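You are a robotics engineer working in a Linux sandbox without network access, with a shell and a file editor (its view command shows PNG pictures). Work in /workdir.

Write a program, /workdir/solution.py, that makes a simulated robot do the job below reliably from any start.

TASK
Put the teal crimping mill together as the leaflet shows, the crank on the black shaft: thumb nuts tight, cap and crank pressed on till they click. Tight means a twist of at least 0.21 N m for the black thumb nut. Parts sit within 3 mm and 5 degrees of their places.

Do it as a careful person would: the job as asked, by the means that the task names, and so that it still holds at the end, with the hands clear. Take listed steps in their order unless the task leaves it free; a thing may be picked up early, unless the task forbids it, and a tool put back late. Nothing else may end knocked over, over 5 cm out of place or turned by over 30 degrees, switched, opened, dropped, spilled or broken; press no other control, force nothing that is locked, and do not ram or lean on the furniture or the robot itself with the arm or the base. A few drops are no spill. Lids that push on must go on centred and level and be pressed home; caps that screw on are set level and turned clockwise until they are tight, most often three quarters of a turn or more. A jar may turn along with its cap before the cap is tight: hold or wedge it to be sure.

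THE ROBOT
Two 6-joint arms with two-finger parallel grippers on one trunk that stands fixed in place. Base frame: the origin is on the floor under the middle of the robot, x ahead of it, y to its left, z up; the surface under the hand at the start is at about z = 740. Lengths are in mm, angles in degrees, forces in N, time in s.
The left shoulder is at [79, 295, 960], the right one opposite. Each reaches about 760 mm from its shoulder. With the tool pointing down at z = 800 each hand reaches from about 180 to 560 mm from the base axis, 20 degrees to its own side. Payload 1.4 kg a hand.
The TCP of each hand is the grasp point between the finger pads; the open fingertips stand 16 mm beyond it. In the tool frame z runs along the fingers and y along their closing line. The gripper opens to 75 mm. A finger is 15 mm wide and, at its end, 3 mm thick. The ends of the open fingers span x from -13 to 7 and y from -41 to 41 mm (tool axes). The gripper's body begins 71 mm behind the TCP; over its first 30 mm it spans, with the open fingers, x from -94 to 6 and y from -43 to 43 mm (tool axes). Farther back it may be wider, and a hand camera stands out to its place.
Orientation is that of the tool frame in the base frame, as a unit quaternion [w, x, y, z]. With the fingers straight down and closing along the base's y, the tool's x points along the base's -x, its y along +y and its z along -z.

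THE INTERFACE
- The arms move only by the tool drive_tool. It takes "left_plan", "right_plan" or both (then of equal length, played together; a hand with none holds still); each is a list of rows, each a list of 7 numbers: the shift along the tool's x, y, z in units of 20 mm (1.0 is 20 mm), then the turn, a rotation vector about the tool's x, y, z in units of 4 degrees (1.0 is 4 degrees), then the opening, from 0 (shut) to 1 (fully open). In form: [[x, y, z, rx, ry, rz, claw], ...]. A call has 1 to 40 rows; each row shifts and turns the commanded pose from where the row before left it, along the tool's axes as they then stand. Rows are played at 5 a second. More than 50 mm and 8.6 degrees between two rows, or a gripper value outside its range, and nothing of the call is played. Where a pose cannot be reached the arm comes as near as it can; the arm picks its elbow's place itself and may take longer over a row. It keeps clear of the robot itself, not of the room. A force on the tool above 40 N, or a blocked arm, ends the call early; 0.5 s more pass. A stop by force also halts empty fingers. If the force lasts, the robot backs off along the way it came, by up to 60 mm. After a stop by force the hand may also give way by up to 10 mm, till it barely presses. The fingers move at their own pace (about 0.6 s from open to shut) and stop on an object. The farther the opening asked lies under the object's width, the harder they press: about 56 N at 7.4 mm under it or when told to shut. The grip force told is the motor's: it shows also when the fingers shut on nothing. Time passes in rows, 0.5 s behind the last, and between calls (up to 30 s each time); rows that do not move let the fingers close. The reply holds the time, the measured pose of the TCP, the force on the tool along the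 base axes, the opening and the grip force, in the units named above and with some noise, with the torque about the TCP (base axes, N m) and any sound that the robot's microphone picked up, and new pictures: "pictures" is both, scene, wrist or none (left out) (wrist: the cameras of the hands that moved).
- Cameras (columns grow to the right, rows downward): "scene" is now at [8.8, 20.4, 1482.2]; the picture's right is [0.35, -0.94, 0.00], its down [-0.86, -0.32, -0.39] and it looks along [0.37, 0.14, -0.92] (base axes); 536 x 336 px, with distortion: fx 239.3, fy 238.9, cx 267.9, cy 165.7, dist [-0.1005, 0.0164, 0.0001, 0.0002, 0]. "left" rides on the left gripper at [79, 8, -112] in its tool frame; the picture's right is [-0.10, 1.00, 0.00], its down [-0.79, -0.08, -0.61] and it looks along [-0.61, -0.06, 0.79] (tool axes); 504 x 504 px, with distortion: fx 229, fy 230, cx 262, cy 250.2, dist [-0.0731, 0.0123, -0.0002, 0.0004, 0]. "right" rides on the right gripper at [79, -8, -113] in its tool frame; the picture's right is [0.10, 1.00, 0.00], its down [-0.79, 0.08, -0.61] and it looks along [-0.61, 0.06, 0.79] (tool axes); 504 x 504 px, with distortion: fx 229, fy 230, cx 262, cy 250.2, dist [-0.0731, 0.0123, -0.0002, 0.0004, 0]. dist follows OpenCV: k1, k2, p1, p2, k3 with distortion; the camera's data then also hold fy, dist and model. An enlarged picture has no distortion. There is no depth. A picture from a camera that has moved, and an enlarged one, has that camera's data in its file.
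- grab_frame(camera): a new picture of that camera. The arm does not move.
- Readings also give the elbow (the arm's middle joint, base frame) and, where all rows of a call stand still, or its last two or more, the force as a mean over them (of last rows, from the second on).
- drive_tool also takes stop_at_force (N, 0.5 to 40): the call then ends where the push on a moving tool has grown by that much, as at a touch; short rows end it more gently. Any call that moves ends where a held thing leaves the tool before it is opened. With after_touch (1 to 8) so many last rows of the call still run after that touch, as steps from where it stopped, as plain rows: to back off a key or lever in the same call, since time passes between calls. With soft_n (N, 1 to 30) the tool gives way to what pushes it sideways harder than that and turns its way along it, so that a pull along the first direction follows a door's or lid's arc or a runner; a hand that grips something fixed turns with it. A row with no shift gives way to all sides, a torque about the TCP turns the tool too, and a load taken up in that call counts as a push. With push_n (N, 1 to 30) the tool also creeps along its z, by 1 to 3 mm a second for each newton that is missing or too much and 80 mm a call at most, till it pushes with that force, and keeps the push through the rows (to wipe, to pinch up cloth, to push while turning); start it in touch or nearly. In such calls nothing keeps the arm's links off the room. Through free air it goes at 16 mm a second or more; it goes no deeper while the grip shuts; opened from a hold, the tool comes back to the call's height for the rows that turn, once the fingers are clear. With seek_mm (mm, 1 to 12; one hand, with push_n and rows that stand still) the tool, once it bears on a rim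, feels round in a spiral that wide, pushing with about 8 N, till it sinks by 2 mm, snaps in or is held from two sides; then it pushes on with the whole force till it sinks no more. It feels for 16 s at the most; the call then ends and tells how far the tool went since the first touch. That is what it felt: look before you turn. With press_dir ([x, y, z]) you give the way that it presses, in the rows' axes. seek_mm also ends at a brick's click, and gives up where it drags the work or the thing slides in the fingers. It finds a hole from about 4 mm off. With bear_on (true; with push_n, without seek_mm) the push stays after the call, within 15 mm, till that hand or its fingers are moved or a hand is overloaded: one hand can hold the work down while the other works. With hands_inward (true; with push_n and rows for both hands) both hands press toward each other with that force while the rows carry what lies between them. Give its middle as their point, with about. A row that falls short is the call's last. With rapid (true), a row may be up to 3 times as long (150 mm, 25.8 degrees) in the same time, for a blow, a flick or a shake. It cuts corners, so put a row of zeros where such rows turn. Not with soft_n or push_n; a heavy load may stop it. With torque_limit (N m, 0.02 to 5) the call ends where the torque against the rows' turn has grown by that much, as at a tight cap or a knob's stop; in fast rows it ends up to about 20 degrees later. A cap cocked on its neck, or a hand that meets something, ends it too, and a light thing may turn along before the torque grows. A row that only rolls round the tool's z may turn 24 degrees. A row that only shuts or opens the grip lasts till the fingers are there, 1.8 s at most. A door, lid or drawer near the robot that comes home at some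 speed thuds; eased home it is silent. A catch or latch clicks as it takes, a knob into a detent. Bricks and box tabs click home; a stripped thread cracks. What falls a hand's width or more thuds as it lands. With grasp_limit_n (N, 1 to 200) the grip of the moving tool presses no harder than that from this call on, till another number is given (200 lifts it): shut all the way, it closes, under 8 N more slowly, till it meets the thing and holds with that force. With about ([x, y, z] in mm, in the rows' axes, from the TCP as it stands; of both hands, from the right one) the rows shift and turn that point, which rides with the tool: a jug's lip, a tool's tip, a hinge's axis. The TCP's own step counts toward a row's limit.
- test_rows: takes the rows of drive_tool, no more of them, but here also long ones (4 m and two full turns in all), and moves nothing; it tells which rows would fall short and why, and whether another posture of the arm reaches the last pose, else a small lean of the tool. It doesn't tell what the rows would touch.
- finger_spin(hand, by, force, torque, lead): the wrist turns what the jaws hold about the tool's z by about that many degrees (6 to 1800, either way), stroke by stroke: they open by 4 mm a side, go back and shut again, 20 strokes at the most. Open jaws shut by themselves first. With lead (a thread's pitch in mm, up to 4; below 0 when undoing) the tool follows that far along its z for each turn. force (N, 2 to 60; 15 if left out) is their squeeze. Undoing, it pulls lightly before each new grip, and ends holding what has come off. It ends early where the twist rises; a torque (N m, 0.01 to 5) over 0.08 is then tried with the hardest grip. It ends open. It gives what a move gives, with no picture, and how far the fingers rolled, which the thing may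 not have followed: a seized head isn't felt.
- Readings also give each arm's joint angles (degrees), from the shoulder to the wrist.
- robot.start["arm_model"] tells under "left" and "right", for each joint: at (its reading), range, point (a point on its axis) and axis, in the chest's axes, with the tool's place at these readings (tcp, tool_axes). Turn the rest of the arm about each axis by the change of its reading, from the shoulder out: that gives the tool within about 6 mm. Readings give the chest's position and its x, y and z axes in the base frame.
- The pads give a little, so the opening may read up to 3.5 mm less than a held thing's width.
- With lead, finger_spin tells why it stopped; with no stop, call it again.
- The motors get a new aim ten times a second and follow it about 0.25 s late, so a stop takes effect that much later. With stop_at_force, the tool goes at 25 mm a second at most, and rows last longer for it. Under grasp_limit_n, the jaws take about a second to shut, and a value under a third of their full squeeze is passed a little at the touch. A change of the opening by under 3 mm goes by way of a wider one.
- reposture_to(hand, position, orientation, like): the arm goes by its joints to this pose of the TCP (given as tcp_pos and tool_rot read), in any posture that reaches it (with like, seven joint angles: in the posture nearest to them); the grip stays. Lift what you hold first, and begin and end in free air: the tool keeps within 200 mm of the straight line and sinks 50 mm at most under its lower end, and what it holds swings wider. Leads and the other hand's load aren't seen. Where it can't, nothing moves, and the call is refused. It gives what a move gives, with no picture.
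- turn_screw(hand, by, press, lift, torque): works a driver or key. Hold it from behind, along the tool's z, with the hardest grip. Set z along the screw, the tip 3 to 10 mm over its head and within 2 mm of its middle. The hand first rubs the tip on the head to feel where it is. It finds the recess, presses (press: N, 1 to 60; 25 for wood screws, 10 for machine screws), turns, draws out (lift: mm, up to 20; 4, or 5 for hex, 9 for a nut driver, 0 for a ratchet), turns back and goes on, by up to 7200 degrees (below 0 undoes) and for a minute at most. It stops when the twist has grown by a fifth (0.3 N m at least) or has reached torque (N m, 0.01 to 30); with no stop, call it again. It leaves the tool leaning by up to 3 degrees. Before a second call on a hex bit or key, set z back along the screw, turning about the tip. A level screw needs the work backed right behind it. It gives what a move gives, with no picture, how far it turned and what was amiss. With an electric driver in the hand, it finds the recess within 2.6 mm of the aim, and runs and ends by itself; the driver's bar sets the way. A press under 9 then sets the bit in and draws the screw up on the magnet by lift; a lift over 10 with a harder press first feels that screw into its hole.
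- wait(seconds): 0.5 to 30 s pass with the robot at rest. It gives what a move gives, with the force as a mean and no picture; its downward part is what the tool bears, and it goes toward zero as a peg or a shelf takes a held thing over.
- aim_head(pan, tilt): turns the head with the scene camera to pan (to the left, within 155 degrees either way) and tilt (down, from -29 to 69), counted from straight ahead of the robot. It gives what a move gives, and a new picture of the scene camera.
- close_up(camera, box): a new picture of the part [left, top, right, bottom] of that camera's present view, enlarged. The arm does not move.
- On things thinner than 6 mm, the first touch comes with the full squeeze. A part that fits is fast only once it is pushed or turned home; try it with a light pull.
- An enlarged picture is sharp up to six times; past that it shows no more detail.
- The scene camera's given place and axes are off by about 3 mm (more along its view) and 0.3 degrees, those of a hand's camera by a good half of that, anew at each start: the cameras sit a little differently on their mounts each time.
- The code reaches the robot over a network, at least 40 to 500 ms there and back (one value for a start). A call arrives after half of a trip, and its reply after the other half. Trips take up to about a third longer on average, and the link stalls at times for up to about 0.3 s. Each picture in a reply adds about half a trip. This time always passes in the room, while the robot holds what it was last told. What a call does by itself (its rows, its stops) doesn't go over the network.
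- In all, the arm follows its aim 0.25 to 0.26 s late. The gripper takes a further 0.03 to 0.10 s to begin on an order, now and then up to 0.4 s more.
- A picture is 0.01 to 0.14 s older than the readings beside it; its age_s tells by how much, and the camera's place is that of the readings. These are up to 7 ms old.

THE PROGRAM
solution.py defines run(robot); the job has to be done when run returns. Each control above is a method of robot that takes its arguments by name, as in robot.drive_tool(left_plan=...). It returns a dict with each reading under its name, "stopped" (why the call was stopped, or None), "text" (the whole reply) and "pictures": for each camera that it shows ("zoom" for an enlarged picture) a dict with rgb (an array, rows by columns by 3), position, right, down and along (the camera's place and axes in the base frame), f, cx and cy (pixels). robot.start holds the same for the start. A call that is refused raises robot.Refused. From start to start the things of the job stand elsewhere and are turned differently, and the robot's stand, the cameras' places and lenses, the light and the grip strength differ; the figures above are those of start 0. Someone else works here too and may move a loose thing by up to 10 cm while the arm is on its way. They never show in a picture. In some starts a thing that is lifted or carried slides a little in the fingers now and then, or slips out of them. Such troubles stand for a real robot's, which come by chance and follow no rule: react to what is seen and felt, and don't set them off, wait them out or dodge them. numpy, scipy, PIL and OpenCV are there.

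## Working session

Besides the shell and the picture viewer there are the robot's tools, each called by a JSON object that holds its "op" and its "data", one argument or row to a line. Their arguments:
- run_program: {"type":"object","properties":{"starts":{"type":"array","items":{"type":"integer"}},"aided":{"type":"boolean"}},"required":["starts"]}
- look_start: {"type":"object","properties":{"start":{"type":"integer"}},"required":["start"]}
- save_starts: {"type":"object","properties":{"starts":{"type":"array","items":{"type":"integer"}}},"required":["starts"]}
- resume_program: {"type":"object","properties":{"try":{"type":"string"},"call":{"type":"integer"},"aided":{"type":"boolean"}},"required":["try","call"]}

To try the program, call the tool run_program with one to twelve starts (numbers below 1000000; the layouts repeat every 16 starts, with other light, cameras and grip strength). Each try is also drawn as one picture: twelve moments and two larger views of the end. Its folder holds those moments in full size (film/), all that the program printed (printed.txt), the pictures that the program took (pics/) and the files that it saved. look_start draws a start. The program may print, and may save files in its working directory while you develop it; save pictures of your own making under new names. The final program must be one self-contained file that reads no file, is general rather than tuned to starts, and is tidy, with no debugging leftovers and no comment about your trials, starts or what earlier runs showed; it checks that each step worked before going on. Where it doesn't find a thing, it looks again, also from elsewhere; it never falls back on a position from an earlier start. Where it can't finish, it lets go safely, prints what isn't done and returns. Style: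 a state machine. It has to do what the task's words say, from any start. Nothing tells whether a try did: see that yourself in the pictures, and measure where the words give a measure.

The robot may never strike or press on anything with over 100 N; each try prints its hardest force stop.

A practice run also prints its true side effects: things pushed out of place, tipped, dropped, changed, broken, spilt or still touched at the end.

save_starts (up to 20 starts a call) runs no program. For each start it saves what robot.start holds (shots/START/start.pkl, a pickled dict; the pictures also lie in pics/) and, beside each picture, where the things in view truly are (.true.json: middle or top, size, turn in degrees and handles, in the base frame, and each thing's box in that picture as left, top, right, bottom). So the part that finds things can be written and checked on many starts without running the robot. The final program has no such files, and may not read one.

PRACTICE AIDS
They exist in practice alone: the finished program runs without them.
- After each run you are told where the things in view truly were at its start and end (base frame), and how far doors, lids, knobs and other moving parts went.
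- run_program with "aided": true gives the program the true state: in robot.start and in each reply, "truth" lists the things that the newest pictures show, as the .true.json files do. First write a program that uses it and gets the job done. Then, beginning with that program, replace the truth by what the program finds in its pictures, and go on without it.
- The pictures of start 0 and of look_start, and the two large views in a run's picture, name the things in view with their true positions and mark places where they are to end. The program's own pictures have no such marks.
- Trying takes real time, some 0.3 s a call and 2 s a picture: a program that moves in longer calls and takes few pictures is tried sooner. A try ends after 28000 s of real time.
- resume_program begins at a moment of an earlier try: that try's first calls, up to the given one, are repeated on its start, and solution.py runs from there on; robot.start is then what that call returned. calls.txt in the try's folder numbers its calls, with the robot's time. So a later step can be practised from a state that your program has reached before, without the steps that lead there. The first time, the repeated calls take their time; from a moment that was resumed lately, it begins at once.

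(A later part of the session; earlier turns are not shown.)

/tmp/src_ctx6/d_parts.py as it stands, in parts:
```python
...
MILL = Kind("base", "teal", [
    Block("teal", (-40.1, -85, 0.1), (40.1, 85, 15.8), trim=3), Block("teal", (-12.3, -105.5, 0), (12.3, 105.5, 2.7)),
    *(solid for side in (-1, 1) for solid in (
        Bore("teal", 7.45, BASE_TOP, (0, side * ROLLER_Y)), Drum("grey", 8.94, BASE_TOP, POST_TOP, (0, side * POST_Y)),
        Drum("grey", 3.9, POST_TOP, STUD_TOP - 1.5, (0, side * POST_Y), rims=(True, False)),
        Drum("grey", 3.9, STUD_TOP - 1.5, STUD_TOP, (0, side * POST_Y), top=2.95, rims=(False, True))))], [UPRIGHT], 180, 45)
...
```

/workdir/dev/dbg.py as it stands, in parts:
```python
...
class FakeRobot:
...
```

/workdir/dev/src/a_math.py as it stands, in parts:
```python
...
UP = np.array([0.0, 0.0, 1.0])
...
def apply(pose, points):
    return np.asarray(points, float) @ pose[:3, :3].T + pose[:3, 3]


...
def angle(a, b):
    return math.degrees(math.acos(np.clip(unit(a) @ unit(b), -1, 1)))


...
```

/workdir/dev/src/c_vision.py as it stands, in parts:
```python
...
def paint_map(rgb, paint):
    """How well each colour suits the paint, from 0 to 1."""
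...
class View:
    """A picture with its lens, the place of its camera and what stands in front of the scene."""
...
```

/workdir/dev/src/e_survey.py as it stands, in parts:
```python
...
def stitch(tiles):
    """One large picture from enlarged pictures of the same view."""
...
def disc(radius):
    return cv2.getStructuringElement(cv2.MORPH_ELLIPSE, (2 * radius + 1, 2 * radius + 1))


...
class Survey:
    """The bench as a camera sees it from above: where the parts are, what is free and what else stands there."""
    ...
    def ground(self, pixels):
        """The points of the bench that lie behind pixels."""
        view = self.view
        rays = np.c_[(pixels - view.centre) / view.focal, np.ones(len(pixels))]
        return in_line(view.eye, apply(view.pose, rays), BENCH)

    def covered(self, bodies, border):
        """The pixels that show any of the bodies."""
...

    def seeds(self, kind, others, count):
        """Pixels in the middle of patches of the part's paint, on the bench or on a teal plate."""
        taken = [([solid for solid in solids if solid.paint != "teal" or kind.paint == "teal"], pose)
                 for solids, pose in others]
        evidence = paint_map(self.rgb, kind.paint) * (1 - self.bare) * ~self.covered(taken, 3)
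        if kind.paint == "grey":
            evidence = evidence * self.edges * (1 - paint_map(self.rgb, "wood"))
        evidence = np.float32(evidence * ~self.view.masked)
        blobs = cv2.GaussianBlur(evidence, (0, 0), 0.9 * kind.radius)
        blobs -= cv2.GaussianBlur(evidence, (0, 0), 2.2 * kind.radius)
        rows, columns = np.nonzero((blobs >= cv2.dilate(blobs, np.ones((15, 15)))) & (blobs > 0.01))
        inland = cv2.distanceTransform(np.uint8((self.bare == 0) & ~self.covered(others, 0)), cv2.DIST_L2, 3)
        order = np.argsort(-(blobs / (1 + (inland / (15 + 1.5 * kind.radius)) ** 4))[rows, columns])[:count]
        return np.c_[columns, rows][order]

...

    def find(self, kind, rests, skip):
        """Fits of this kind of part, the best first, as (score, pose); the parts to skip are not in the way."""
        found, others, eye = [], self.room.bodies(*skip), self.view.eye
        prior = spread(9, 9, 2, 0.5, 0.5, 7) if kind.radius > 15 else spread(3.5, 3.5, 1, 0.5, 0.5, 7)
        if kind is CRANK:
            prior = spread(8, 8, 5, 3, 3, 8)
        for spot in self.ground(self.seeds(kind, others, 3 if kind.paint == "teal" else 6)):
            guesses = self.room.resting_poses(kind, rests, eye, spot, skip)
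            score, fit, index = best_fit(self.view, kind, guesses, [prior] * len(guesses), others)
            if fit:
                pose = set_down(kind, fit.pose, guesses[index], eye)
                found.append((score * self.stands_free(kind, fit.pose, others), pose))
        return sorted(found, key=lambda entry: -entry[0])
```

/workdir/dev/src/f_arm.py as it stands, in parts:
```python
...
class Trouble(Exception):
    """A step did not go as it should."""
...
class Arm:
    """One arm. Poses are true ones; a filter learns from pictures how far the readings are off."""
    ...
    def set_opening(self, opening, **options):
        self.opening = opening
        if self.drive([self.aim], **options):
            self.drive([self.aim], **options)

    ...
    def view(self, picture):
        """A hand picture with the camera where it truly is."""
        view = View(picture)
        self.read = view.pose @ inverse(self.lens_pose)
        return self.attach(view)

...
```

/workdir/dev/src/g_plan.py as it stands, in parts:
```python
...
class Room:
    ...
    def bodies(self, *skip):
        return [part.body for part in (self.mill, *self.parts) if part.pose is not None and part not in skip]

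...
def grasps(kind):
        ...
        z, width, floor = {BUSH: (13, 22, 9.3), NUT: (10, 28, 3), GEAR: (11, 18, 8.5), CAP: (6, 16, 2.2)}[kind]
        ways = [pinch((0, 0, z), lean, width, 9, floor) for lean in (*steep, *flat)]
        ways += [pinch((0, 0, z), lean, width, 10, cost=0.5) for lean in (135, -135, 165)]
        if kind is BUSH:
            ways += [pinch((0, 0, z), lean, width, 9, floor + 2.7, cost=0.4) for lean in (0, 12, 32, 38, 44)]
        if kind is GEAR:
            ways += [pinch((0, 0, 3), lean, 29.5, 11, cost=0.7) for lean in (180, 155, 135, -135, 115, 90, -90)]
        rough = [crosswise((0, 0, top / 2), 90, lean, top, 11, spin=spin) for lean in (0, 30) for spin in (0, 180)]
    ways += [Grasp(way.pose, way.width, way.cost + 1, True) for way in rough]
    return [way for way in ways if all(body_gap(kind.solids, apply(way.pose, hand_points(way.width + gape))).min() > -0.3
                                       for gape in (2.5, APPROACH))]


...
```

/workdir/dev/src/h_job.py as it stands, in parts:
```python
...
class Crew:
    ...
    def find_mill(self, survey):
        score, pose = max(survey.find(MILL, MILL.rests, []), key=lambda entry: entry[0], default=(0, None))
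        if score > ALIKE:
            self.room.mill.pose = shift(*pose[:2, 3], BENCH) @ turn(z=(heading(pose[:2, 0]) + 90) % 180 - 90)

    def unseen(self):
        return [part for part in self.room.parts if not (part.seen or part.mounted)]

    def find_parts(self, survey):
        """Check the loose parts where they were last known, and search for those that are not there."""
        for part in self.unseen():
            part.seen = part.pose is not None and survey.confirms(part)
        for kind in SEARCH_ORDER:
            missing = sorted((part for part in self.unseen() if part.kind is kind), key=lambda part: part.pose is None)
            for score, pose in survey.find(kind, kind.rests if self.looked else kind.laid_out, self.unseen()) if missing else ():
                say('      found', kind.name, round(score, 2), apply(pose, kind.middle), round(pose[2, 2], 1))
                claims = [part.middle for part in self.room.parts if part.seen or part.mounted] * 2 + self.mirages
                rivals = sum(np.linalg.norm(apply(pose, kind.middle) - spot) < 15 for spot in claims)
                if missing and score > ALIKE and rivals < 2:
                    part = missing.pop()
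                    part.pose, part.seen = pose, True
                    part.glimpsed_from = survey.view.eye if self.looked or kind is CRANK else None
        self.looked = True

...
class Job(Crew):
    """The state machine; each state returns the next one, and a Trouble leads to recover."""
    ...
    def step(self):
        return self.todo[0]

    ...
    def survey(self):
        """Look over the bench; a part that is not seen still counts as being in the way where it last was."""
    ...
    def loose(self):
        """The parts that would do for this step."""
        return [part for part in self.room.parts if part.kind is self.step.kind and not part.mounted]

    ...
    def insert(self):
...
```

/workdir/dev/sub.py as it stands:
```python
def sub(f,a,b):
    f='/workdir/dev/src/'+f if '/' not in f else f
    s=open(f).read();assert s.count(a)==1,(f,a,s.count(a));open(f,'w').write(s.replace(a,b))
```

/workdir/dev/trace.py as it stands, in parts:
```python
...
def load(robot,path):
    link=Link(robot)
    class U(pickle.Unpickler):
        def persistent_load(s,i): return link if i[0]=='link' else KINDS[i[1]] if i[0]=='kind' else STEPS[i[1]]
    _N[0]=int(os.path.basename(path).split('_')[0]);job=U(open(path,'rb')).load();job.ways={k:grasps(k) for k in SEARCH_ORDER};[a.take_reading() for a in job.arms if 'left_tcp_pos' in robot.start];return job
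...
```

```bash
cd /workdir; sed -n 401,770p dev/src/h_job.py
```

```text
    def plan(self):
        self.move, self.secured = None, False
        if any(part.pose is None for part in self.loose()):
            return self.search
        if any(part.glimpsed_from is not None for part in self.loose()):
            return self.examine
        move = min(map(self.best_move, self.loose()), key=lambda move: move.cost + 5 * (not move.part.seen))
        if not np.isfinite(move.cost):
            for part in self.loose():
                part.doubt_pose()
            raise Trouble(f"no hand can take the {move.part.kind.name} from where it lies")
        self.move, arm = move, move.arm
        if not arm.calibrated:
            self.calibrate(arm)
        arm.opening = move.way.width + move.gape
        for stand in (move.source, move.target):
            if not arm.allows(stand @ move.way.pose):
                self.room.shunned.append((arm.name, stand @ move.way.pose, 12))
                self.troubles += 0.2
                return self.plan
        return self.approach

    def approach(self):
        move, arm, part = self.move, self.move.arm, self.move.part
        planned, grasp = part.pose, inverse(part.pose) @ move.source @ move.way.pose
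        self.travel(arm, part.pose @ grasp @ shift(z=-STANDOFF))
        for _ in range(3):
            self.sight_part(arm, part)
            if np.linalg.norm(difference(part.pose, planned)) > 16:
                self.troubles += 0.25
                return self.plan
            hover = part.pose @ grasp @ shift(z=-STANDOFF)
            if np.linalg.norm(difference(hover, arm.pose)) < 5:
                break
            arm.settle(hover, tries=3)
        arm.line(part.pose @ grasp @ shift(z=-14), pace=6)
        arm.line(part.pose @ grasp, pace=4)
        arm.settle(part.pose @ grasp, give=7)
        move.source = part.pose @ grasp @ inverse(move.way.pose)
        return self.grasp

    def grasp(self):
        move, arm, part = self.move, self.move.arm, self.move.part
        arm.set_opening(0, grasp_limit_n=200)
        if not -4.5 < arm.width - move.way.width < 2.5:
            raise Trouble(f"the fingers missed the {part.kind.name}")
        arm.part, arm.grip = part, inverse(arm.pose) @ part.pose
        arm.grip[1, 3] -= apply(arm.grip, apply(inverse(part.pose) @ move.source @ move.way.pose, (0, 0, 8)))[1]
        arm.reloaded = True
        arm.line(shift(z=30) @ arm.pose, pace=6)
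        self.sight_grip(arm, [arm.look(apply(arm.pose @ arm.grip, part.kind.middle), part.kind.size + 10)])
        return self.carry if move.final else self.put_down

    def holding_pose(self, stand):
        """The tool pose that brings the held part to a stand."""
        arm = self.move.arm
        return levelled(arm.part.kind, stand @ self.move.way.pose @ arm.grip, stand) @ inverse(arm.grip)

    def put_down(self):
        move, arm = self.move, self.move.arm
        tool = self.holding_pose(move.target)
        self.travel(arm, shift(z=30) @ tool)
        arm.line(shift(z=8) @ tool, pace=4)
        arm.line(shift(z=-5) @ tool, pace=2, force=0 * UP)
        arm.line(shift(z=-1) @ arm.pose, force=0 * UP)
        self.let_go(move.target, LOOSE)
        self.troubles += 0.5
        return self.survey

    def let_go(self, pose, gape):
        move, arm = self.move, self.move.arm
        arm.open_to(max(move.way.width, arm.width) + gape)
        move.part.pose, move.part.propped, arm.part, arm.reloaded = pose, False, None, True
        self.back_off(arm)

    def carry(self):
        aside = self.room.mill.pose[:3, 1] * (-11 if self.step.kind is BLACK else 0)
        self.travel(self.move.arm, self.holding_pose(shift(*aside[:2], self.step.slide + 14) @ self.move.target))
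        return self.line_up

    # ---- states: putting a part on

    def offset(self):
        """The step from its target to where the held part is."""
        held = self.move.arm.pose @ self.move.arm.grip
        return difference(held, levelled(self.move.part.kind, held, self.move.target))

    def axes(self):
        return level_axes(self.move.target @ self.move.way.pose)

    def above(self, height, aside=(0, 0), tip=0.0):
        """The tool pose that holds the part so far above its target, tipped forward about the edge of its foot."""
        move, arm = self.move, self.move.arm
        stand = move.target @ tipped(move.way.pose, tip) @ inverse(move.target)
        stand = stand @ levelled(arm.part.kind, arm.pose @ arm.grip, move.target)
        return shift(*np.array(aside) @ self.axes() + height * UP) @ stand @ inverse(arm.grip)

    def line_up(self):
        arm, slide = self.move.arm, self.step.slide
        for _ in range(3):
            self.sight_both(arm)
            far = np.linalg.norm(self.offset() * [1, 1, 0, 2, 2, 1]) > 6
            arm.line(self.above(slide + 10), pace=4)
            if not far:
                break
        return self.insert

    def hook_in(self, aside):
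        """Dip the edge of a blunt foot into the hole, push it to the far wall and straighten up."""
        arm, slide, back = self.move.arm, self.step.slide, np.array(aside) - (2, 0)
        arm.line(self.above(slide + 9, back, TIPPED), self.above(slide + 5, back, TIPPED), pace=3)
        self.sight_both(arm)
        arm.line(self.above(slide + 2.5, back, TIPPED), pace=2)
        arm.line(self.above(slide - 1, back, TIPPED), pace=1, force=0 * UP)
        arm.line(*[self.above(slide - 1.5, back, TIPPED)] * 3, force=-3 * UP)
        arm.line(self.above(slide - 1.5, aside, TIPPED), pace=0.5, force=self.axes()[0] - 3 * UP)
        arm.line(self.above(slide - 1.5, aside, -3), pace=1, force=self.axes()[0] - 3 * UP)

    def hover(self, height, aside):
        """Come down through free air to a height just over a rim, as truly as the joints allow."""
        arm = self.move.arm
        arm.line(self.above(height + 3, aside), pace=2)
        self.sight_both(arm)
        arm.line(self.above(height, aside), pace=1.5)
        for _ in range(2):
            if np.linalg.norm(self.offset()[:2] - (aside @ self.axes())[:2]) > 0.7:
                arm.line(self.above(height + 3, aside), self.above(height, aside), pace=1.5)

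    def sink(self, aside):
        """Lower the part for as long as it follows; where it catches, push it down and toward the middle."""
        arm, step = self.move.arm, self.step
        for _ in range(14):
            height = self.offset()[2]
            arm.line(self.above(max(height - 7, step.rest - 2), aside), pace=1.2, force=0 * UP)
            say('      sink', self.offset())
            if step.rest + 1.5 < self.offset()[2] < height - 4.5:
                continue
            self.sight_both(arm)
            miss = self.offset()
            say('      miss', miss)
            if miss[2] < min(step.rest + 3, step.guided):
                return True
            inward = aside @ self.axes() - np.r_[miss[:2], 0]
            arm.line(*[self.above(miss[2] - 2.5, aside)] * 4, force=inward / max(1, np.linalg.norm(inward)) - 4 * UP)
            say('      push', self.offset())
            if self.offset()[2] > miss[2] - 2:
                return miss[2] < step.guided
        return False

    def insert(self):
        arm, rim = self.move.arm, self.step.slide
        self.link.heard, self.pressed = "", False
        for aside in np.array(PROBES):
            if self.step.kind is BUSH:
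                self.hook_in(aside)
            else:
                self.hover(rim + 2.5, aside)
            if self.sink(aside):
                return self.release
            rim = min(self.offset()[2], self.step.slide)
            arm.line(shift(z=5) @ arm.pose, pace=2, force=0 * UP)
        raise Trouble(f"the {arm.part.kind.name} does not go into its place")

    def release(self):
        move, arm = self.move, self.move.arm
        if self.step.kind in (CAP, CRANK):
            self.push_home(arm, 18 if np.linalg.norm(arm.grip[:3, 3]) < 25 else 0)
        arm.line(arm.pose, arm.pose, force=0 * UP)
        move.part.mounted = True
        self.let_go(shift(z=0 if self.secured else self.step.rest) @ move.target, RELEASE)
        return self.screw if self.step.kind is NUT else self.inspect

    # ---- states: making a part fast

    def inspect(self):
        """Measure how the part sits, and tell what it still needs."""
        self.check_mounted()
        kind, pose = self.step.kind, self.move.part.pose
        down = pose[2, 3] - self.seat[2, 3] < 2
        if kind is NUT:
            return self.finish if down and self.secured else self.screw
        if not (self.secured or down and (self.pressed or not self.step.rest)):
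            return self.press
        return self.swing if kind is CRANK and abs(self.crank_error()) > 3 else self.finish

    def revisit(self):
        """Look at the seat from another side."""
        if not self.reach_over(from_above((0, 0, self.step.kind.points[:, 2].max() + 6), 30, 15)):
            raise Trouble("no hand gets a view of the seat")
        return self.inspect

    def push_home(self, arm, most):
        """Press straight down, harder and harder, until there is a click or the hand slides off."""
        force, first = 0, arm.pose
        while force < most and not self.link.clicked:
            force += 3
            arm.line(*[arm.pose] * 3, force=-force * UP)
            say('      press', force, difference(arm.pose, first), arm.value('wrist_force'))
            if np.linalg.norm(difference(arm.pose, first)[:3]) > 8 + 0.3 * force:
                break
        for share in (0.6, 0.3, 0):
            arm.line(*[arm.pose] * 3, force=-share * force * UP)
        self.secured = self.link.clicked
        self.pressed = self.pressed or force >= most > 0

    def press(self):
        kind = self.step.kind
        top = 23 if kind is CRANK else kind.points[:, 2].max()
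        self.troubles += 0.5
        if not self.reach_over(from_above((0, 0, top + 4), -LOOSE, TIP)):
            raise Trouble(f"no hand has room to press the {kind.name}")
        self.close_in()
        arm = self.move.arm
        arm.line(shift(z=-7) @ arm.pose, pace=1.5, force=0 * UP)
        self.push_home(arm, 33 if self.step.rest else 9)
        self.back_off(arm)
        return self.inspect

    def grip_to_turn(self, ways, degrees):
        """Close in on the mounted part for a stroke as long as there is room for; gives the tool's poses along it."""
        for share in (1, 0.75, 0.5, 0.25):
            if self.reach_over(ways, np.linspace(0, share * degrees, 2 + int(abs(share * degrees) / 20))):
                self.close_in()
                spins = np.linspace(0, share * degrees, 2 + int(abs(share * degrees) / 7.5))
                return [self.move.part.pose @ turn(z=spin) @ self.move.way.pose for spin in spins]
        raise Trouble(f"no hand has room to turn the {self.step.kind.name}")

    def grip_mounted(self, force):
        arm = self.move.arm
        arm.set_opening(0, grasp_limit_n=force)
        if abs(arm.width - self.move.way.width + 1) > 4:
            raise Trouble(f"the fingers missed the {self.step.kind.name}")

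    def screw(self):
        part, self.secured = self.move.part, False
        self.troubles += 0.5
        arc = self.grip_to_turn(from_above((0, 0, 9), 28, 9, 4), -160)
        arm, drags = self.move.arm, []
        stroke = np.linalg.norm(difference(arc[-1], arc[0])[3:])
        for _ in range(int(2900 / stroke)):
            self.grip_mounted(20)
            lower = shift(z=max(self.seat[2, 3] - part.pose[2, 3], -stroke / 288))
            push = 2.0 * (part.pose[2, 3] - self.seat[2, 3] > 6)
            if not arm.line(*arc[1:], force=-push * UP, torque_limit=0.12):
                self.drag = np.median(drags) if len(drags) > 2 else self.drag
                return self.tighten
            drags.append(arm.value("moment")[2])
            arm.set_opening(self.move.way.width + LOOSE)
            part.pose, arc = lower @ part.pose, [lower @ pose for pose in arc]
            arm.line(*arc[-2::-1])
        self.back_off(arm)
        return self.inspect

    def tighten(self):
        """Turn on in small steps with a hard grip until the twist exceeds the wrist's own drag by enough."""
        arm, way = self.move.arm, self.move.way
        arm.set_opening(way.width + LOOSE)
        start = self.move.part.pose
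        now = rotvec(inverse(start) @ arm.pose @ inverse(way.pose))[2]
        arm.line(start @ turn(z=now) @ way.pose)
        now, twists = now + 45 * (now < -100), [0]
        arm.settle(start @ turn(z=now) @ way.pose, tries=3)
        self.grip_mounted(200)
        while not self.secured and len(twists) < 24:
            goal = start @ turn(z=now - 2 * len(twists)) @ way.pose
            arm.line(goal, goal, force=0 * UP)
            twists.append(arm.value("moment")[2] - max(self.drag, 0.05))
            say('      twist', len(twists), round(float(twists[-1]), 2), round(float(self.drag), 2), difference(arm.pose, goal), arm.width)
            self.secured = np.mean(twists[-2:]) > TWIST
        arm.line(arm.pose, force=0 * UP)
        arm.set_opening(way.width + LOOSE)
        self.back_off(arm)
        return self.inspect

    def crank_error(self):
        """The turn that makes the crank point at the right post, as in the leaflet."""
        return wrap(heading(self.seat[:2, 0]) - 90 - heading(self.move.part.pose[:2, 0]))

    def swing(self):
        self.troubles += 0.5
        arc = self.grip_to_turn(from_above((44, 0, 40), 18, 9), self.crank_error())
        arm, move = self.move.arm, self.move
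        self.grip_mounted(20)
        arm.line(*arc[1:], arc[-1], pace=4, force=0 * UP)
        arm.set_opening(move.way.width + LOOSE)
        move.part.pose = arc[-1] @ inverse(move.way.pose)
        self.back_off(arm)
        return self.inspect

    def finish(self):
        part = self.move.part
        part.pose = part.pose if part.kind is CRANK else self.seat
        self.done.append((self.todo.pop(0), part))
        self.move, self.troubles, self.room.shunned, self.mirages = None, 0, [], []
        return self.survey if self.todo else self.leave

    # ---- states: trouble and the end

    def recover(self):
        """Get the hand clear, then go on from what is known about the part."""
        move = self.move
        if move is None:
            return self.survey if self.todo else self.leave
        arm, part = move.arm, move.part
        self.link.call("wait", seconds=0.5)
        arm.take_reading()
        arm.load = np.zeros(3)
        self.room.shunned.append((arm.name, arm.pose, 1.5))
        if arm.part:
            part.pose = arm.pose @ arm.grip
            near = move.final and np.linalg.norm(part.pose[:2, 3] - self.seat[:2, 3]) < 12
            if arm.width > 2.5:
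                return self.set_aside(near * (self.seat[2, 3] + self.step.slide + 14 - part.pose[2, 3]))
            arm.part, part.mounted, part.pose = None, near, shift(z=self.step.rest) @ move.target if near else None
        if arm.opening == 0:
            arm.open_to(arm.width + LOOSE)
        if self.room.gap(apply(arm.pose, hand_points(arm.width)), []).min() < 15:
            self.back_off(arm)
        if part.mounted:
            return self.revisit
        part.doubt_pose()
        self.move = None
        return self.survey

    def set_aside(self, rise):
        """Lift the held part clear and find a place on the bench for it, so that it can be taken anew."""
        move, arm = self.move, self.move.arm
        if rise > 0:
            arm.line(shift(z=rise) @ arm.pose, pace=3, force=0 * UP)
        aside = self.best_move(move.part, move)
        if not np.isfinite(aside.cost):
            return self.carry if move.final else self.put_down
        self.move = aside
        return self.put_down

    def leave(self):
        self.park()
        print("The mill is put together.")

    def give_up(self):
        """Put down what is held, take the hands away and tell what is left."""
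        for state in (self.recover, self.park):
            try:
                if state() == self.put_down:
                    self.put_down()
            except Trouble as trouble:
                print(f"While letting go: {trouble}.")
        print("Not done:", ", ".join(step.name for step in self.todo) or "parking the hands")

    def run(self, state=None):
        state = state or self.start
        while state:
            try:
                state = state()
            except Trouble as trouble:
                print(f"Trouble: {trouble}.")
                self.troubles += 1
                state = self.recover
            if state and self.troubles > PATIENCE:
                return self.give_up()


def run(robot):
    Job(robot).run()
```

```bash
cd /workdir; cat dev/t_plan.py dev/w.py dev/trace.py dev/dbgmk.sh dev/mk.sh dev/r.sh dev/ov.sh dev/tr.sh; cat /tmp/exp.py; grep -n "^def \|^class " dev/dbg.py
```

```text
import os
def world(s):
    job=Job(FakeRobot(s));f=f'/tmp/world{s}.pkl'
    d=pickle.load(open(f'runs/009_start{s}/survey.pkl','rb'));S=Survey(View(stitch(d["tiles"])),job.room)
    if not os.path.exists(f):
        job.park=lambda:0;job.head_survey=lambda *a:S;job.survey()
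        pickle.dump([p.pose for p in (job.room.mill,*job.room.parts)],open(f,'wb'))
    for p,q in zip((job.room.mill,*job.room.parts),pickle.load(open(f,'rb'))): p.pose=q
    for p in job.room.parts: p.seen=True;p.glimpsed_from=None
    job.room.holders=None;job.room.chart(S);job.truth=d['truth']
    for a in job.arms: a.calibrated=True;a.allows=lambda p:True
    return job
for s in map(int,sys.argv[1:]):
    t0=time.time();job=world(s);line=f'{s} {time.time()-t0:.0f}s mill{job.room.mill.pose[:2,3].round()}';t0=time.time()
    for p in job.room.parts:
        T=[np.linalg.norm(p.middle-t['centre']) for t in job.truth if p.kind.name in t['name']] if p.pose is not None else [999]
        if T and min(T)>14: line+=f' BAD {p.kind.name} {min(T):.0f}'
    n=0
    while job.todo and n<20:
        n+=1
        try: job.plan()
        except Trouble as e: line+=f' X({e})';job.todo.pop(0);continue
        m=job.move;line+=f' {m.part.kind.name[:3]}:{m.arm.name[0]}{angle(m.way.pose[:3,2],-UP):.0f}/{m.cost:.1f}'+('' if m.final else '>')+('N' if m.gape<10 else '')+'R'*m.way.rough
        m.part.pose=m.target
        if m.part.kind is CRANK: line+=f' w{m.way.width} yaw{heading(m.target[:2,0]):.0f}'
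        if m.final: m.part.mounted=True;job.finish()
    print(line,f'{time.time()-t0:.0f}s',flush=True)
import os
def world(s):
    job=Job(FakeRobot(s));f=f'/tmp/world{s}.pkl'
    d=pickle.load(open(f'runs/009_start{s}/survey.pkl','rb'));S=Survey(View(stitch(d["tiles"])),job.room)
    if not os.path.exists(f):
        job.park=lambda:0;job.head_survey=lambda *a:S;job.survey()
        pickle.dump([p.pose for p in (job.room.mill,*job.room.parts)],open(f,'wb'))
    for p,q in zip((job.room.mill,*job.room.parts),pickle.load(open(f,'rb'))): p.pose=q
    for p in job.room.parts: p.seen=True;p.glimpsed_from=None
    job.room.holders=None;job.room.chart(S);job.truth=d['truth']
    for a in job.arms: a.calibrated=True;a.allows=lambda p:True
    return job

# ---- development tracing
import pickle,os,time,sys,traceback
np.set_printoptions(precision=1,suppress=True,linewidth=200)
_T=open('trace.txt','w') if os.getcwd()!='/workdir' else sys.stdout
_N=[0,0];_J=[None];_R=[]
def say(*a):
    print(*a,file=_T,flush=True)
def _overlay(view,solids,pose,others,name):
    im=np.clip(view.rgb[:,:,::-1],0,255).astype(np.uint8).copy()
    for u in Outline(view,solids,pose,list(others)).pixels: cv2.circle(im,tuple(np.int32(u*16)),14,(255,0,255),-1,cv2.LINE_AA,4)
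    os.makedirs('ov',exist_ok=True);cv2.imwrite(f'ov/{name}.jpg',im)
_align=align
def align(views,solids,pose,prior,others=(),tries=1200):
    fit=_align(views,solids,pose,prior,others,tries)
    if views[0].size[0]<600:
        who=sys._getframe(1).f_code.co_name;who=sys._getframe(2).f_code.co_name if who[0]=='<' else who;_N[1]+=1
        say(f'    {_N[0]:03d}_{_N[1]} {who} sup {fit.support:.2f} n{fit.count} d',difference(fit.pose,pose))
        _overlay(views[0],solids,fit.pose,others,f'{_N[0]:03d}_{_N[1]}_{who}')
        J=_J[0];m=J.move if J else None
        with open('fits.pkl','ab') as f: pickle.dump(dict(id=f'{_N[0]:03d}_{_N[1]}',who=who,kind=next((k.name for k in KINDS if k.solids is solids),'mill'),pose=pose,fit=fit.pose,prior=prior,support=fit.support,
            views=[dict(f=v.focal[0],c=v.centre+.5,pose=v.pose.copy(),tool=v.screens[0][1].copy() if v.screens else None,width=getattr(v,'width',None),read=getattr(v,'read',None)) for v in views],done=len(J.done) if J else 0,mill=J.room.mill.pose if J else None,truth=list(_R)),f)
    return fit
_attach=Arm.attach
def _tattach(self,view):
    view.width=self.width
    if not hasattr(view,'read'): view.read=view.pose.copy()
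    return _attach(self,view)
Arm.attach=_tattach
_call=Link.call
def _tcall(self,control,**kw):
    J=_J[0];r=_call(self,control,**kw);_N[0]+=1;_N[1]=0
    if control=='test_rows':
        if 'short' in r['text']: say('  test',r['text'][-230:])
    elif control not in('close_up','grab_frame'):
        t=[l for l in r['text'].split('\n') if l and not l.startswith(('left_','right_','chest','head','t:','pictures','truth')) and 'joints allow' not in l]
        h='left' if 'left_plan' in kw or kw.get('hand')=='left' else 'right'
        o={k:(np.round(v,2).tolist() if k!='hand' else v) for k,v in kw.items() if not k.endswith('_plan')}
        if h+'_width' in r: say(f'  {_N[0]:03d} {control[:6]} {h[0]} n{len(kw.get(h+"_plan",[]))}',o or '','F',np.array(r[h+'_wrist_force']),'w',r[h+'_width'],*t)
    if 'truth' in r and r['truth']: _R[:]=r['truth']['things'] if isinstance(r['truth'],dict) else r['truth']
    return r
Link.call=_tcall
_glide=Arm.glide
def _tglide(self,knots,force=None,**o):
    r=_glide(self,knots,force,**o)
    if force is None:
        d=difference(self.kin.forward(knots[-1]),self.read)
        if np.linalg.norm(d)>3: say('      residual',d,'sag',self.sag)
    return r
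Arm.glide=_tglide
_fp=Crew.find_parts
def _tfp(self,survey):
    _fp(self,survey)
    if self.unseen():
        say('      unseen',[p.kind.name for p in self.unseen()]);os.makedirs('ov',exist_ok=True)
        cv2.imwrite(f'ov/{_N[0]:03d}_survey.png',np.clip(survey.view.rgb[:,:,::-1],0,255).astype(np.uint8))
        v=survey.view;pickle.dump((np.clip(v.rgb,0,255).astype(np.uint8),v.focal,v.centre,v.dist,v.pose),open(f'ov/{_N[0]:03d}_survey.pkl','wb'))
Crew.find_parts=_tfp
def _traced(self,state):
    name=state.__name__;_J[0]=self;m=self.move
    save(self,name);say(f'{name} [{_N[0]}] t={self.link.reading["t"]:.0f}',self.todo[0].name if self.todo else '')
    if name=='survey' and len(self.done)>=STOP: return None
    try: r=state()
    except Trouble as e: say('  !!',e);raise
    m=self.move
    if name=='plan' and m: say('   ',round(m.cost,1),m.arm.name,'final' if m.final else 'stage','lean',round(angle(m.way.pose[:3,2],-UP)),'w',m.way.width,'from',m.part.pose[:3,3],'to',m.target[:3,3],round(heading(m.target[:2,0])))
    elif m and m.part.pose is not None and self.todo:
        p=m.arm.pose@m.arm.grip if m.arm.part else m.part.pose
        say('    = off target',difference(p,levelled(m.part.kind,p,m.target)),*(('grip',difference(m.arm.grip,levelled(m.part.kind,m.arm.grip,inverse(m.way.pose)))) if m.arm.part else ()))
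        near=[t for t in _R if m.part.kind.name in t['name']]
        if near and name!='carry':
            t=min(near,key=lambda t:np.linalg.norm(t['centre']-apply(p,m.part.kind.middle)));say('    truth',t['centre'],'tilt',t['tilt'],'yaw',t['yaw'],'z',t['foot_top_z'],'believed',apply(p,m.part.kind.middle))
    return r
KINDS=[MILL,*SEARCH_ORDER]
class _P(pickle.Pickler):
    def persistent_id(s,o):
        if isinstance(o,Link): return ('link',0)
        if isinstance(o,Kind): return ('kind',KINDS.index(o))
        if isinstance(o,Step): return ('step',STEPS.index(o))
        if isinstance(o,(Job,Arm,Room,Part,Move,Grasp)): return None
sys.modules.setdefault('dbgmod',type(sys)('dbgmod'))
for _c in list(globals().values()):
    if isinstance(_c,type) and _c.__module__==__name__: _c.__module__='dbgmod';setattr(sys.modules['dbgmod'],_c.__name__,_c)
def save(job,name):
    os.makedirs('st',exist_ok=True)
    with open(f'st/{_N[0]}_{name}.pkl','wb') as f: _P(f).dump(job)
def load(robot,path):
    link=Link(robot)
    class U(pickle.Unpickler):
        def persistent_load(s,i): return link if i[0]=='link' else KINDS[i[1]] if i[0]=='kind' else STEPS[i[1]]
    _N[0]=int(os.path.basename(path).split('_')[0]);job=U(open(path,'rb')).load();job.ways={k:grasps(k) for k in SEARCH_ORDER};[a.take_reading() for a in job.arms if 'left_tcp_pos' in robot.start];return job
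def run(robot):
    try:
        if RESUME:
            job=load(robot,RESUME);name=os.path.basename(RESUME)[:-4].split('_',1)[1]
            if 'experiment' in globals(): experiment(job)
            else: job.run(getattr(job,name))
        else:
            job=Job(robot);_J[0]=job
            if 'setup' in globals() and setup(job): return
            job.run()
    except Exception: say(traceback.format_exc()[-900:]);print('crashed')
#!/bin/bash
# usage: [STOP=n] dbgmk.sh [state-pickle] [experiment.py]  -> traced solution.py
cd /workdir; python - "$@" <<'P'
import sys,re,glob,os
src=''.join(open(f).read() for f in sorted(glob.glob('dev/src/*.py')))
assert src.count('state = state()')==1
src=src.replace('state = state()','state = _traced(self, state)')
res=repr('/workdir/'+sys.argv[1]) if len(sys.argv)>1 and sys.argv[1]!='-' else None
open('solution.py','w').write(src+f'\nRESUME={res}\nSTOP={os.environ.get("STOP",99)}\n'+(open(sys.argv[2]).read() if len(sys.argv)>2 else '')+open('dev/trace.py').read())
P
python -m py_compile solution.py
#!/bin/bash
# build solution.py from the sources plus the given extra files
cd /workdir; cat dev/src/*.py "$@" > solution.py; python -c "import solution"
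#!/bin/bash
# run a test script with all sources and debug helpers in front
cd /workdir; cat dev/src/*.py dev/dbg.py "$1" > /tmp/run_$$.py; shift; python /tmp/run_$$.py "$@"
#!/bin/bash
# overview of a run: plans, troubles, call numbers and times
cd /workdir; for d in "$@"; do echo "== $d"; awk '/^plan/{printf "\n%s %s %s %s:",$2,$3,$4,$5} /^ +[0-9.]+ (left|right) (final|stage)/{printf " %s %s %s l%s |",$1,$2,$3,$5} /^(approach|insert|release|screw|tighten|press|swing|put_down|recover|survey|revisit) /{gsub(/[][]/,"",$2);printf " %s%s",substr($1,1,3),$2} /^  !!/{printf " <%s>",substr($0,6,60)} /height/{printf " h%s",$2} /^[A-Za-z.]*Error/{printf " %s",$0}' runs/$d/trace.txt; echo; done
#!/bin/bash
# show the trace of the last (or given) run from a pattern on; V=1 shows drive calls too
cd /workdir; d=${2:-$(ls -d runs/* | tail -1)}; echo $d
sed -n "/${1:-.}/,\$p" $d/trace.txt | sed -E 's/ +/ /g; s/\[ /[/g; s/ \]/]/g; s/drive_ //; s/sight_//; s/-0\. /0 /g; s/-0\.\]/0]/g; s/([0-9])\.( |\])/\1\2/g' | cut -c1-${W:-220} | ( [ -n "$V" ] && cat || grep -vE '^ [0-9]+ [lr] n[0-9]+ F \[[^]]*\] w [0-9.]+$' )
def setup(job):
    job.todo=[s for s in STEPS if s.kind is not NUT]
5:def overlay(view,bodies,others=(),sc=1,crop=None):
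14:def rpose(r,h):
16:def loadpic(path):
18:def loadfits(run):
29:def fitviews(e):
35:def rawview(t,tool=None,width=55):
40:def say(*a): pass
41:class FakeRobot:
44:def loadjob(run,st):
```

```bash
cd /workdir; diff /tmp/src_ctx6/e_survey.py dev/src/e_survey.py | grep '^<' | head -80
```

```text
< ALIKE = 0.27
< def best_fit(view, kind, poses, prior, others, keep=3):
<     """The best fit among guesses of a part's pose, as (likeness, pose)."""
<     random, ranked = np.random.default_rng(1), []
<     for pose in poses:
<             steps = random.standard_normal((300, prior.shape[1])) @ prior.T
<             ranked.append((scores.max(), nudged(pose, steps[scores.argmax()])))
<     fits = [align([view], kind.solids, pose, prior * 0.5, others, tries=600)
<             for _, pose in sorted(ranked, key=lambda entry: -entry[0])[:keep]]
<     return max(((likeness(view, kind, fit, others), fit.pose) for fit in fits),
<                key=lambda entry: entry[0], default=(0.0, None))
<     def __init__(self, view):
<         self.view = view
<         self.inland = cv2.distanceTransform(np.uint8(1 - self.bare), cv2.DIST_L2, 3)
<     def ground(self, pixel, height):
<         ray = view.pose[:3, :3] @ np.r_[(pixel - view.centre) / view.focal, 1]
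<         return view.eye + ray * (height - view.eye[2]) / ray[2]
<         evidence = paint_map(self.rgb, kind.paint) * (1 - self.bare) * ~self.covered(others, 3)
<         order = np.argsort(-(blobs / (1 + (self.inland / (15 + 1.5 * kind.radius)) ** 4))[rows, columns])[:count]
<         free = 0.6 + 0.4 * ramp(self.bare[ring].sum() / (1 + ring.sum()), 0.25, 0.7)
<     def set_down(self, kind, pose, rests):
<         """The pose levelled like the nearest rest and slid along the line of sight to that rest's height."""
<         rest = max(rests, key=lambda rest: rest[2, :3] @ pose[2, :3])
<         level = turn(z=rotvec(pose @ inverse(rest))[2]) @ rest
<         middle, height = apply(pose, kind.middle), BENCH + apply(rest, kind.middle)[2]
<         pixel = self.view.project(middle)
<         if kind is CRANK and self.wooden(pixel) > 0.2:
<             height += 8
<         return shift(*(self.ground(pixel, height) - apply(level, kind.middle))) @ level
< 
<     def wooden(self, pixel):
<         column, row = np.clip(pixel, 40, self.view.size - 40).astype(int)
<         return paint_map(self.rgb[row - 40:row + 40, column - 40:column + 40], "wood").mean()
< 
<     def confirms(self, part, others):
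<     def find(self, kind, others, rests):
<         """Fits of this kind of part, the best first, as (score, pose)."""
<         found, large = [], kind.radius > 15
<         prior = spread(9, 9, 2, 0.5, 0.5, 7) if large else spread(3.5, 3.5, 1, 0.5, 0.5, 7)
<         for pixel in self.seeds(kind, others, 3 if kind.paint == "teal" else 6):
<             poses = [shift(z=BENCH) @ turn(z=yaw) @ rest for rest in rests for yaw in kind.yaws(rest, 20)]
<             marks = [apply(pose, kind.mark) for pose in poses]
<             poses = [shift(*(self.ground(pixel, mark[2]) - mark)) @ pose for pose, mark in zip(poses, marks)]
<             score, pose = best_fit(self.view, kind, poses, prior, others)
<             if pose is not None:
<                 found.append((score * self.stands_free(kind, pose, others), self.set_down(kind, pose, rests)))
```

```bash
cd /workdir; cat > /tmp/t1.py <<'E'
def say(*a): print(*a)
np.set_printoptions(precision=0,suppress=True)
for s in map(int,sys.argv[1:]):
    job=Job(FakeRobot(s))
    d=pickle.load(open(f'runs/009_start{s}/survey.pkl','rb'));S=Survey(View(stitch(d["tiles"])),job.room)
    job.find_mill(S);job.find_parts(S)
    for t in d['truth']:
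        if 'gear' in t['name'] or 'silver' in t['name']: print(t['name'],t['centre'])
E
export OMP_NUM_THREADS=1 OPENBLAS_NUM_THREADS=1; time dev/r.sh /tmp/t1.py 0 2 | grep -i "gear\|silver"; grep -n "def find_parts" -A22 /tmp/src_ctx6/h_job.py
```

```text
      found silver shafted roller 0.35 [499. 196. 755.] 0.0
      found silver shafted roller 0.31 [375. -60. 755.] 0.0
      found silver shafted roller 0.23 [ 308. -185.  755.] 0.0
      found silver shafted roller 0.19 [377. 114. 755.] 0.0
      found silver shafted roller 0.07 [186. -22. 755.] 0.0
      found silver shafted roller 0.07 [488.  16. 755.] 0.0
      found gear 0.45 [380. 136. 748.] 1.0
      found gear 0.41 [503.   9. 748.] 1.0
      found gear 0.36 [209.  -8. 748.] 1.0
      found gear 0.34 [379. -55. 748.] 1.0
      found gear 0.04 [ 692. -335.  748.] 1.0
      found gear 0.0 [ 306. -213.  748.] 1.0
silver shafted roller [496.0, 193.0, 754.0]
nylon gear [205.0, -10.0, 748.0]
nylon gear [499.0, 6.0, 748.0]
      found silver shafted roller 0.36 [575. 315. 755.] 0.0
      found silver shafted roller 0.22 [477. -91. 755.] 0.0
      found silver shafted roller 0.2 [ 507. -207.  755.] 0.0
      found silver shafted roller 0.17 [459.  53. 755.] 0.0
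      found silver shafted roller 0.11 [ 383. -193.  755.] 0.0
      found silver shafted roller 0.1 [427. 145. 755.] 0.0
      found gear 0.5 [ 512. -203.  748.] 1.0
      found gear 0.42 [392. 152. 748.] 1.0
      found gear 0.4 [ 359. -196.  748.] 1.0
      found gear 0.39 [463.  79. 748.] 1.0
      found gear 0.34 [ 464. -107.  748.] 1.0
      found gear 0.0 [576. 425. 748.] 1.0
silver shafted roller [588.0, 321.0, 754.0]
nylon gear [369.0, -193.0, 748.0]
nylon gear [402.0, 157.0, 748.0]
119:    def find_parts(self, survey):
120-        """Check the loose parts where they were last known, and search for those that are not there."""
121-        for part in self.unseen():
122-            part.seen = part.pose is not None and survey.confirms(part, self.room.bodies(part))
123-        for kind in SEARCH_ORDER:
124-            missing = [part for part in self.unseen() if part.kind is kind]
125-            rests = kind.rests if kind in self.upset else kind.laid_out
126-            for score, pose in survey.find(kind, self.room.bodies(*self.unseen()), rests) if missing else ():
127-                taken = [part.middle for part in self.room.parts if part.seen or part.mounted]
128-                say('      found', kind.name, round(score, 2), apply(pose, kind.middle), round(pose[2, 2], 1))
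129-                if missing and score > ALIKE and all(np.linalg.norm(apply(pose, kind.middle) - m) > 15 for m in taken):
130-                    part = missing.pop()
131-                    part.pose, part.seen = pose, True
132-            self.upset.update(part.kind for part in missing)
133-
134-    def assembly(self):
135-        return MILL.solids + [Moved(solid, step.seat[:3, 3]) for step, _ in self.done if step.kind is not CRANK
136-                              for solid in step.kind.solids]
137-
138-    def sight_mill(self, arm, views, tries=1200):
139-        """Correct the hand's pose by pictures of the mill."""
140-        pose, fits = self.room.mill.pose, []
141-        if arm.part:
real	0m58.364s
user	0m57.968s
sys	0m0.576s
```

```bash
cd /workdir; cat dev/sub.py; cat > /tmp/e.py <<'E'
import sys;sys.path.insert(0,'dev')
from sub import sub
sub('e_survey.py','''    def seeds(self, kind, others, count):
        """Pixels in the middle of patches of the part's paint, on the bench or on a teal plate."""
        taken = [([solid for solid in solids if solid.paint != "teal" or kind.paint == "teal"], pose)
                 for solids, pose in others]
        evidence = paint_map(self.rgb, kind.paint) * (1 - self.bare) * ~self.covered(taken, 3)
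''','''    def plates(self, bodies):
        """The pixels that show the free middle of the base and the bridge bar, where a small part may come to lie."""
        tops = self.covered([(solids[:1], pose) for solids, pose in bodies if solids[0].paint == "teal"], 0)
        fittings = [([solid for solid in solids if solid.paint != "teal" or isinstance(solid, Bore)], pose)
                    for solids, pose in bodies]
        return (cv2.erode(np.uint8(tops), disc(4)) > 0) & ~self.covered(fittings, 3)

    def seeds(self, kind, others, allowed, count):
        """Pixels in the middle of patches of the part's paint."""
        evidence = paint_map(self.rgb, kind.paint) * (1 - self.bare) * allowed
''')
sub('e_survey.py','''    def find(self, kind, rests, skip):
        """Fits of this kind of part, the best first, as (score, pose); the parts to skip are not in the way."""
        found, others, eye = [], self.room.bodies(*skip), self.view.eye
''','''    def find(self, kind, skip=(), fallen=False):
        """Fits of this kind of part, the best first, as (score, pose); the parts to skip are not in the way."""
        found, others, eye = [], self.room.bodies(*skip), self.view.eye
        rests = kind.rests if fallen else kind.laid_out
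        seeds = self.seeds(kind, others, ~self.covered(others, 3), 3 if kind.paint == "teal" else 6)
        if fallen and kind.paint != "teal":
            seeds = np.vstack([seeds, self.seeds(kind, others, self.plates(others), 2)])
''')
sub('e_survey.py','''self.ground(self.seeds(kind, others, 3 if kind.paint == "teal" else 6)):''','''self.ground(seeds):''')
sub('h_job.py','survey.find(MILL, MILL.rests, [])','survey.find(MILL)')
sub('h_job.py','survey.find(kind, kind.rests if self.looked else kind.laid_out, self.unseen()) if missing','survey.find(kind, self.unseen(), self.looked) if missing')
sub('g_plan.py','way.cost + 1, True)','way.cost + 3, True)')
E
python /tmp/e.py; rm -f /tmp/world*.pkl; export OMP_NUM_THREADS=1 OPENBLAS_NUM_THREADS=1; (dev/r.sh dev/t_plan.py 0 1 2 3 4 5 > /tmp/a.txt 2>&1 &  dev/r.sh dev/t_plan.py 6 7 8 9 10 11 > /tmp/b.txt 2>&1; wait); cat /tmp/a.txt /tmp/b.txt
```

```text
def sub(f,a,b):
    f='/workdir/dev/src/'+f if '/' not in f else f
    s=open(f).read();assert s.count(a)==1,(f,a,s.count(a));open(f,'w').write(s.replace(a,b))
0 28s mill[382.  42.] bra:l0/0.7 bra:l38/1.3 sil:l68/1.7 bla:l12/0.0 bri:r32/3.2 thu:l0/0.2 thu:l0/0.2 gea:l22/0.1 gea:r12/1.2 sha:l12/0.6 cra:l60/6.2 w18 yaw-15 30s
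1 27s mill[476.  42.] bra:l0/0.7 bra:l38/1.3 sil:l60/1.6 bla:l22/0.1 bri:r32/5.2 thu:l0/0.2 thu:r0/0.4 gea:l12/0.0 gea:l22/0.1 sha:l12/0.6 cra:r90/3.9 w18 yaw-180 28s
2 30s mill[467. -14.] BAD silver shafted roller 14 bra:l0/0.7 bra:l38/1.3 sil:l115/8.7> sil:l68/1.7 bla:l22/0.1 bri:r32/3.2 thu:l0/0.2 thu:r44/1.3 gea:r22/0.1 gea:l22/0.1 sha:l22/0.7 cra:r60/3.6 w18 yaw-165 35s
3 25s mill[431. -69.] bra:l0/0.7 bra:l38/1.3 sil:r68/1.7 bla:l22/0.1 bri:r32/3.2 thu:r0/0.2 thu:l44/1.0 gea:r12/0.0 gea:r22/0.1 sha:r12/0.6 cra:r60/3.5 w18 yaw-165 28s
4 31s mill[426. -18.] bra:r0/0.7 bra:l38/1.3 sil:r60/2.1 bla:l12/0.1 bri:r32/3.2 thu:l0/0.2 thu:r0/0.2 gea:l12/0.0 gea:r12/0.0 sha:r12/0.6 cra:r90/10.1> w18 yaw30 cra:r60/3.5 w18 yaw-165 33s
5 27s mill[478.  89.] bra:l38/1.3 bra:l32/1.4 sil:r60/1.6 bla:l12/0.0 bri:r12/9.8> bri:l32/3.0 thu:l0/0.2 thu:r32/0.7 gea:l12/0.0 gea:l32/2.8 sha:l12/0.6 cra:r75/3.7 w18 yaw-165 41s
6 28s mill[377. -58.] bra:l0/0.7 bra:l25/2.6 sil:l60/3.2 bla:l12/0.0 bri:r32/3.0 thu:l0/0.2 thu:r0/0.2 gea:l12/0.0 gea:r12/1.2 sha:l12/0.6 cra:l90/8.1> w5 yaw-90 cra:l90/2.8 w5 yaw-30 27s
7 28s mill[375.  -5.] bra:l0/0.7 bra:l38/1.3 sil:l48/1.7 bla:l12/0.0 bri:r32/3.2 thu:r0/0.4 thu:l12/0.9 gea:r12/0.0 gea:r12/0.0 sha:r0/0.7 cra:r60/3.5 w18 yaw-150 29s
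8 30s mill[425. -10.] bra:l0/0.7 bra:r38/1.3 sil:l90/7.4> sil:l68/1.7 bla:l12/0.0 bri:r32/3.3 thu:l0/0.2 thu:l32/1.2 gea:r12/0.0 gea:l12/0.1 sha:l12/0.6 cra:r60/3.6 w18 yaw-165 36s
9 25s mill[377. -61.] bra:l0/0.7 bra:r38/1.3 sil:l60/2.0 bla:l12/0.0 bri:r32/3.2 thu:l0/0.2 thu:l25/1.4 gea:l12/0.0 gea:r12/0.0 sha:r12/0.6 cra:l60/3.3 w18 yaw-75 28s
10 29s mill[480.  -7.] bra:l0/0.7 bra:l38/1.3 sil:l60/1.6 bla:l22/0.1 bri:r22/4.7 thu:l0/0.2 thu:r22/0.5 gea:r22/0.1 gea:r22/0.1 sha:r22/0.7 cra:r60/3.6 w18 yaw-165 24s
11 26s mill[429.  40.] bra:l0/0.7 bra:l38/1.3 sil:r60/1.7 bla:l12/0.0 bri:r22/3.9 thu:l0/0.2 thu:l0/0.2 gea:l12/0.0 gea:l12/0.0 sha:l22/0.9 cra:r90/8.9> w5 yaw-120 cra:r60/3.6 w18 yaw-165 35s
```

```bash
cd /workdir; cat > dev/exp_drop.py <<'E'

def setup(job):
    rng=np.random.default_rng(int(abs(job.arms[0].lens['position'][0]*1000+job.arms[1].lens['f']*77))%100003)
    dropped=set();carry0=Job.carry;glide0=Arm.glide;armed=[False]
    def glide(self,knots,force=None,**o):
        if armed[0] and self.part and len(knots)>4:
            armed[0]=False;k=int(rng.integers(1,len(knots)-1))
            glide0(self,knots[:k]);self.opening=self.width+9;say('  DROP',self.part.kind.name,k,len(knots),apply(self.pose@self.grip,self.part.kind.middle))
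            glide0(self,knots[k:k+2]);self.set_opening(0);raise Trouble('dropped on purpose')
        return glide0(self,knots,force,**o)
    Arm.glide=glide
    def carry(self):
        if self.step.name not in dropped: dropped.add(self.step.name);armed[0]=True
        return carry0(self)
    Job.carry=carry
    def screw(self): return self.finish
    Job.screw=screw
E
python - <<'E'
import sys;sys.path.insert(0,'dev')
from sub import sub
sub('dev/trace.py'.join(['/workdir/','']),'''    m=self.move
    if name=='plan' and m:''','''    m=self.move
    if name in('survey','examine','search') and self.todo and self.troubles>0:
        for t in _R:
            if self.step.kind.name in t['name']: say('    truth',t['centre'],'tilt',t['tilt'],'yaw',t['yaw'],'z',t['foot_top_z'])
        for p in self.loose():
            if p.pose is not None: say('    believed',p.middle,'tilt',round(angle(p.pose[:3,2],UP)),'glimpsed'*(p.glimpsed_from is not None),'propped'*p.propped,'unseen'*(not p.seen))
    if name=='plan' and m:''')
sub('/workdir/dev/trace.py',"'w',m.way.width,'from'","'w',m.way.width,'rough'*m.way.rough,'narrow'*(m.gape<10),'from'")
sub('/workdir/dev/ov.sh','recover|survey|revisit','recover|survey|revisit|examine|search')
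sub('/workdir/dev/ov.sh','''/^plan/{printf "\\n%s %s %s %s:",$2,$3,$4,$5}''','''/^plan/{k=$4 $5 $6 $7;if(k!=o)printf "\\n%s %s %s %s:",$2,$3,$4,$5;o=k} /DROP/{printf " DROP"}''')
E
dev/dbgmk.sh - dev/exp_drop.py
```

```text
(no output)
```

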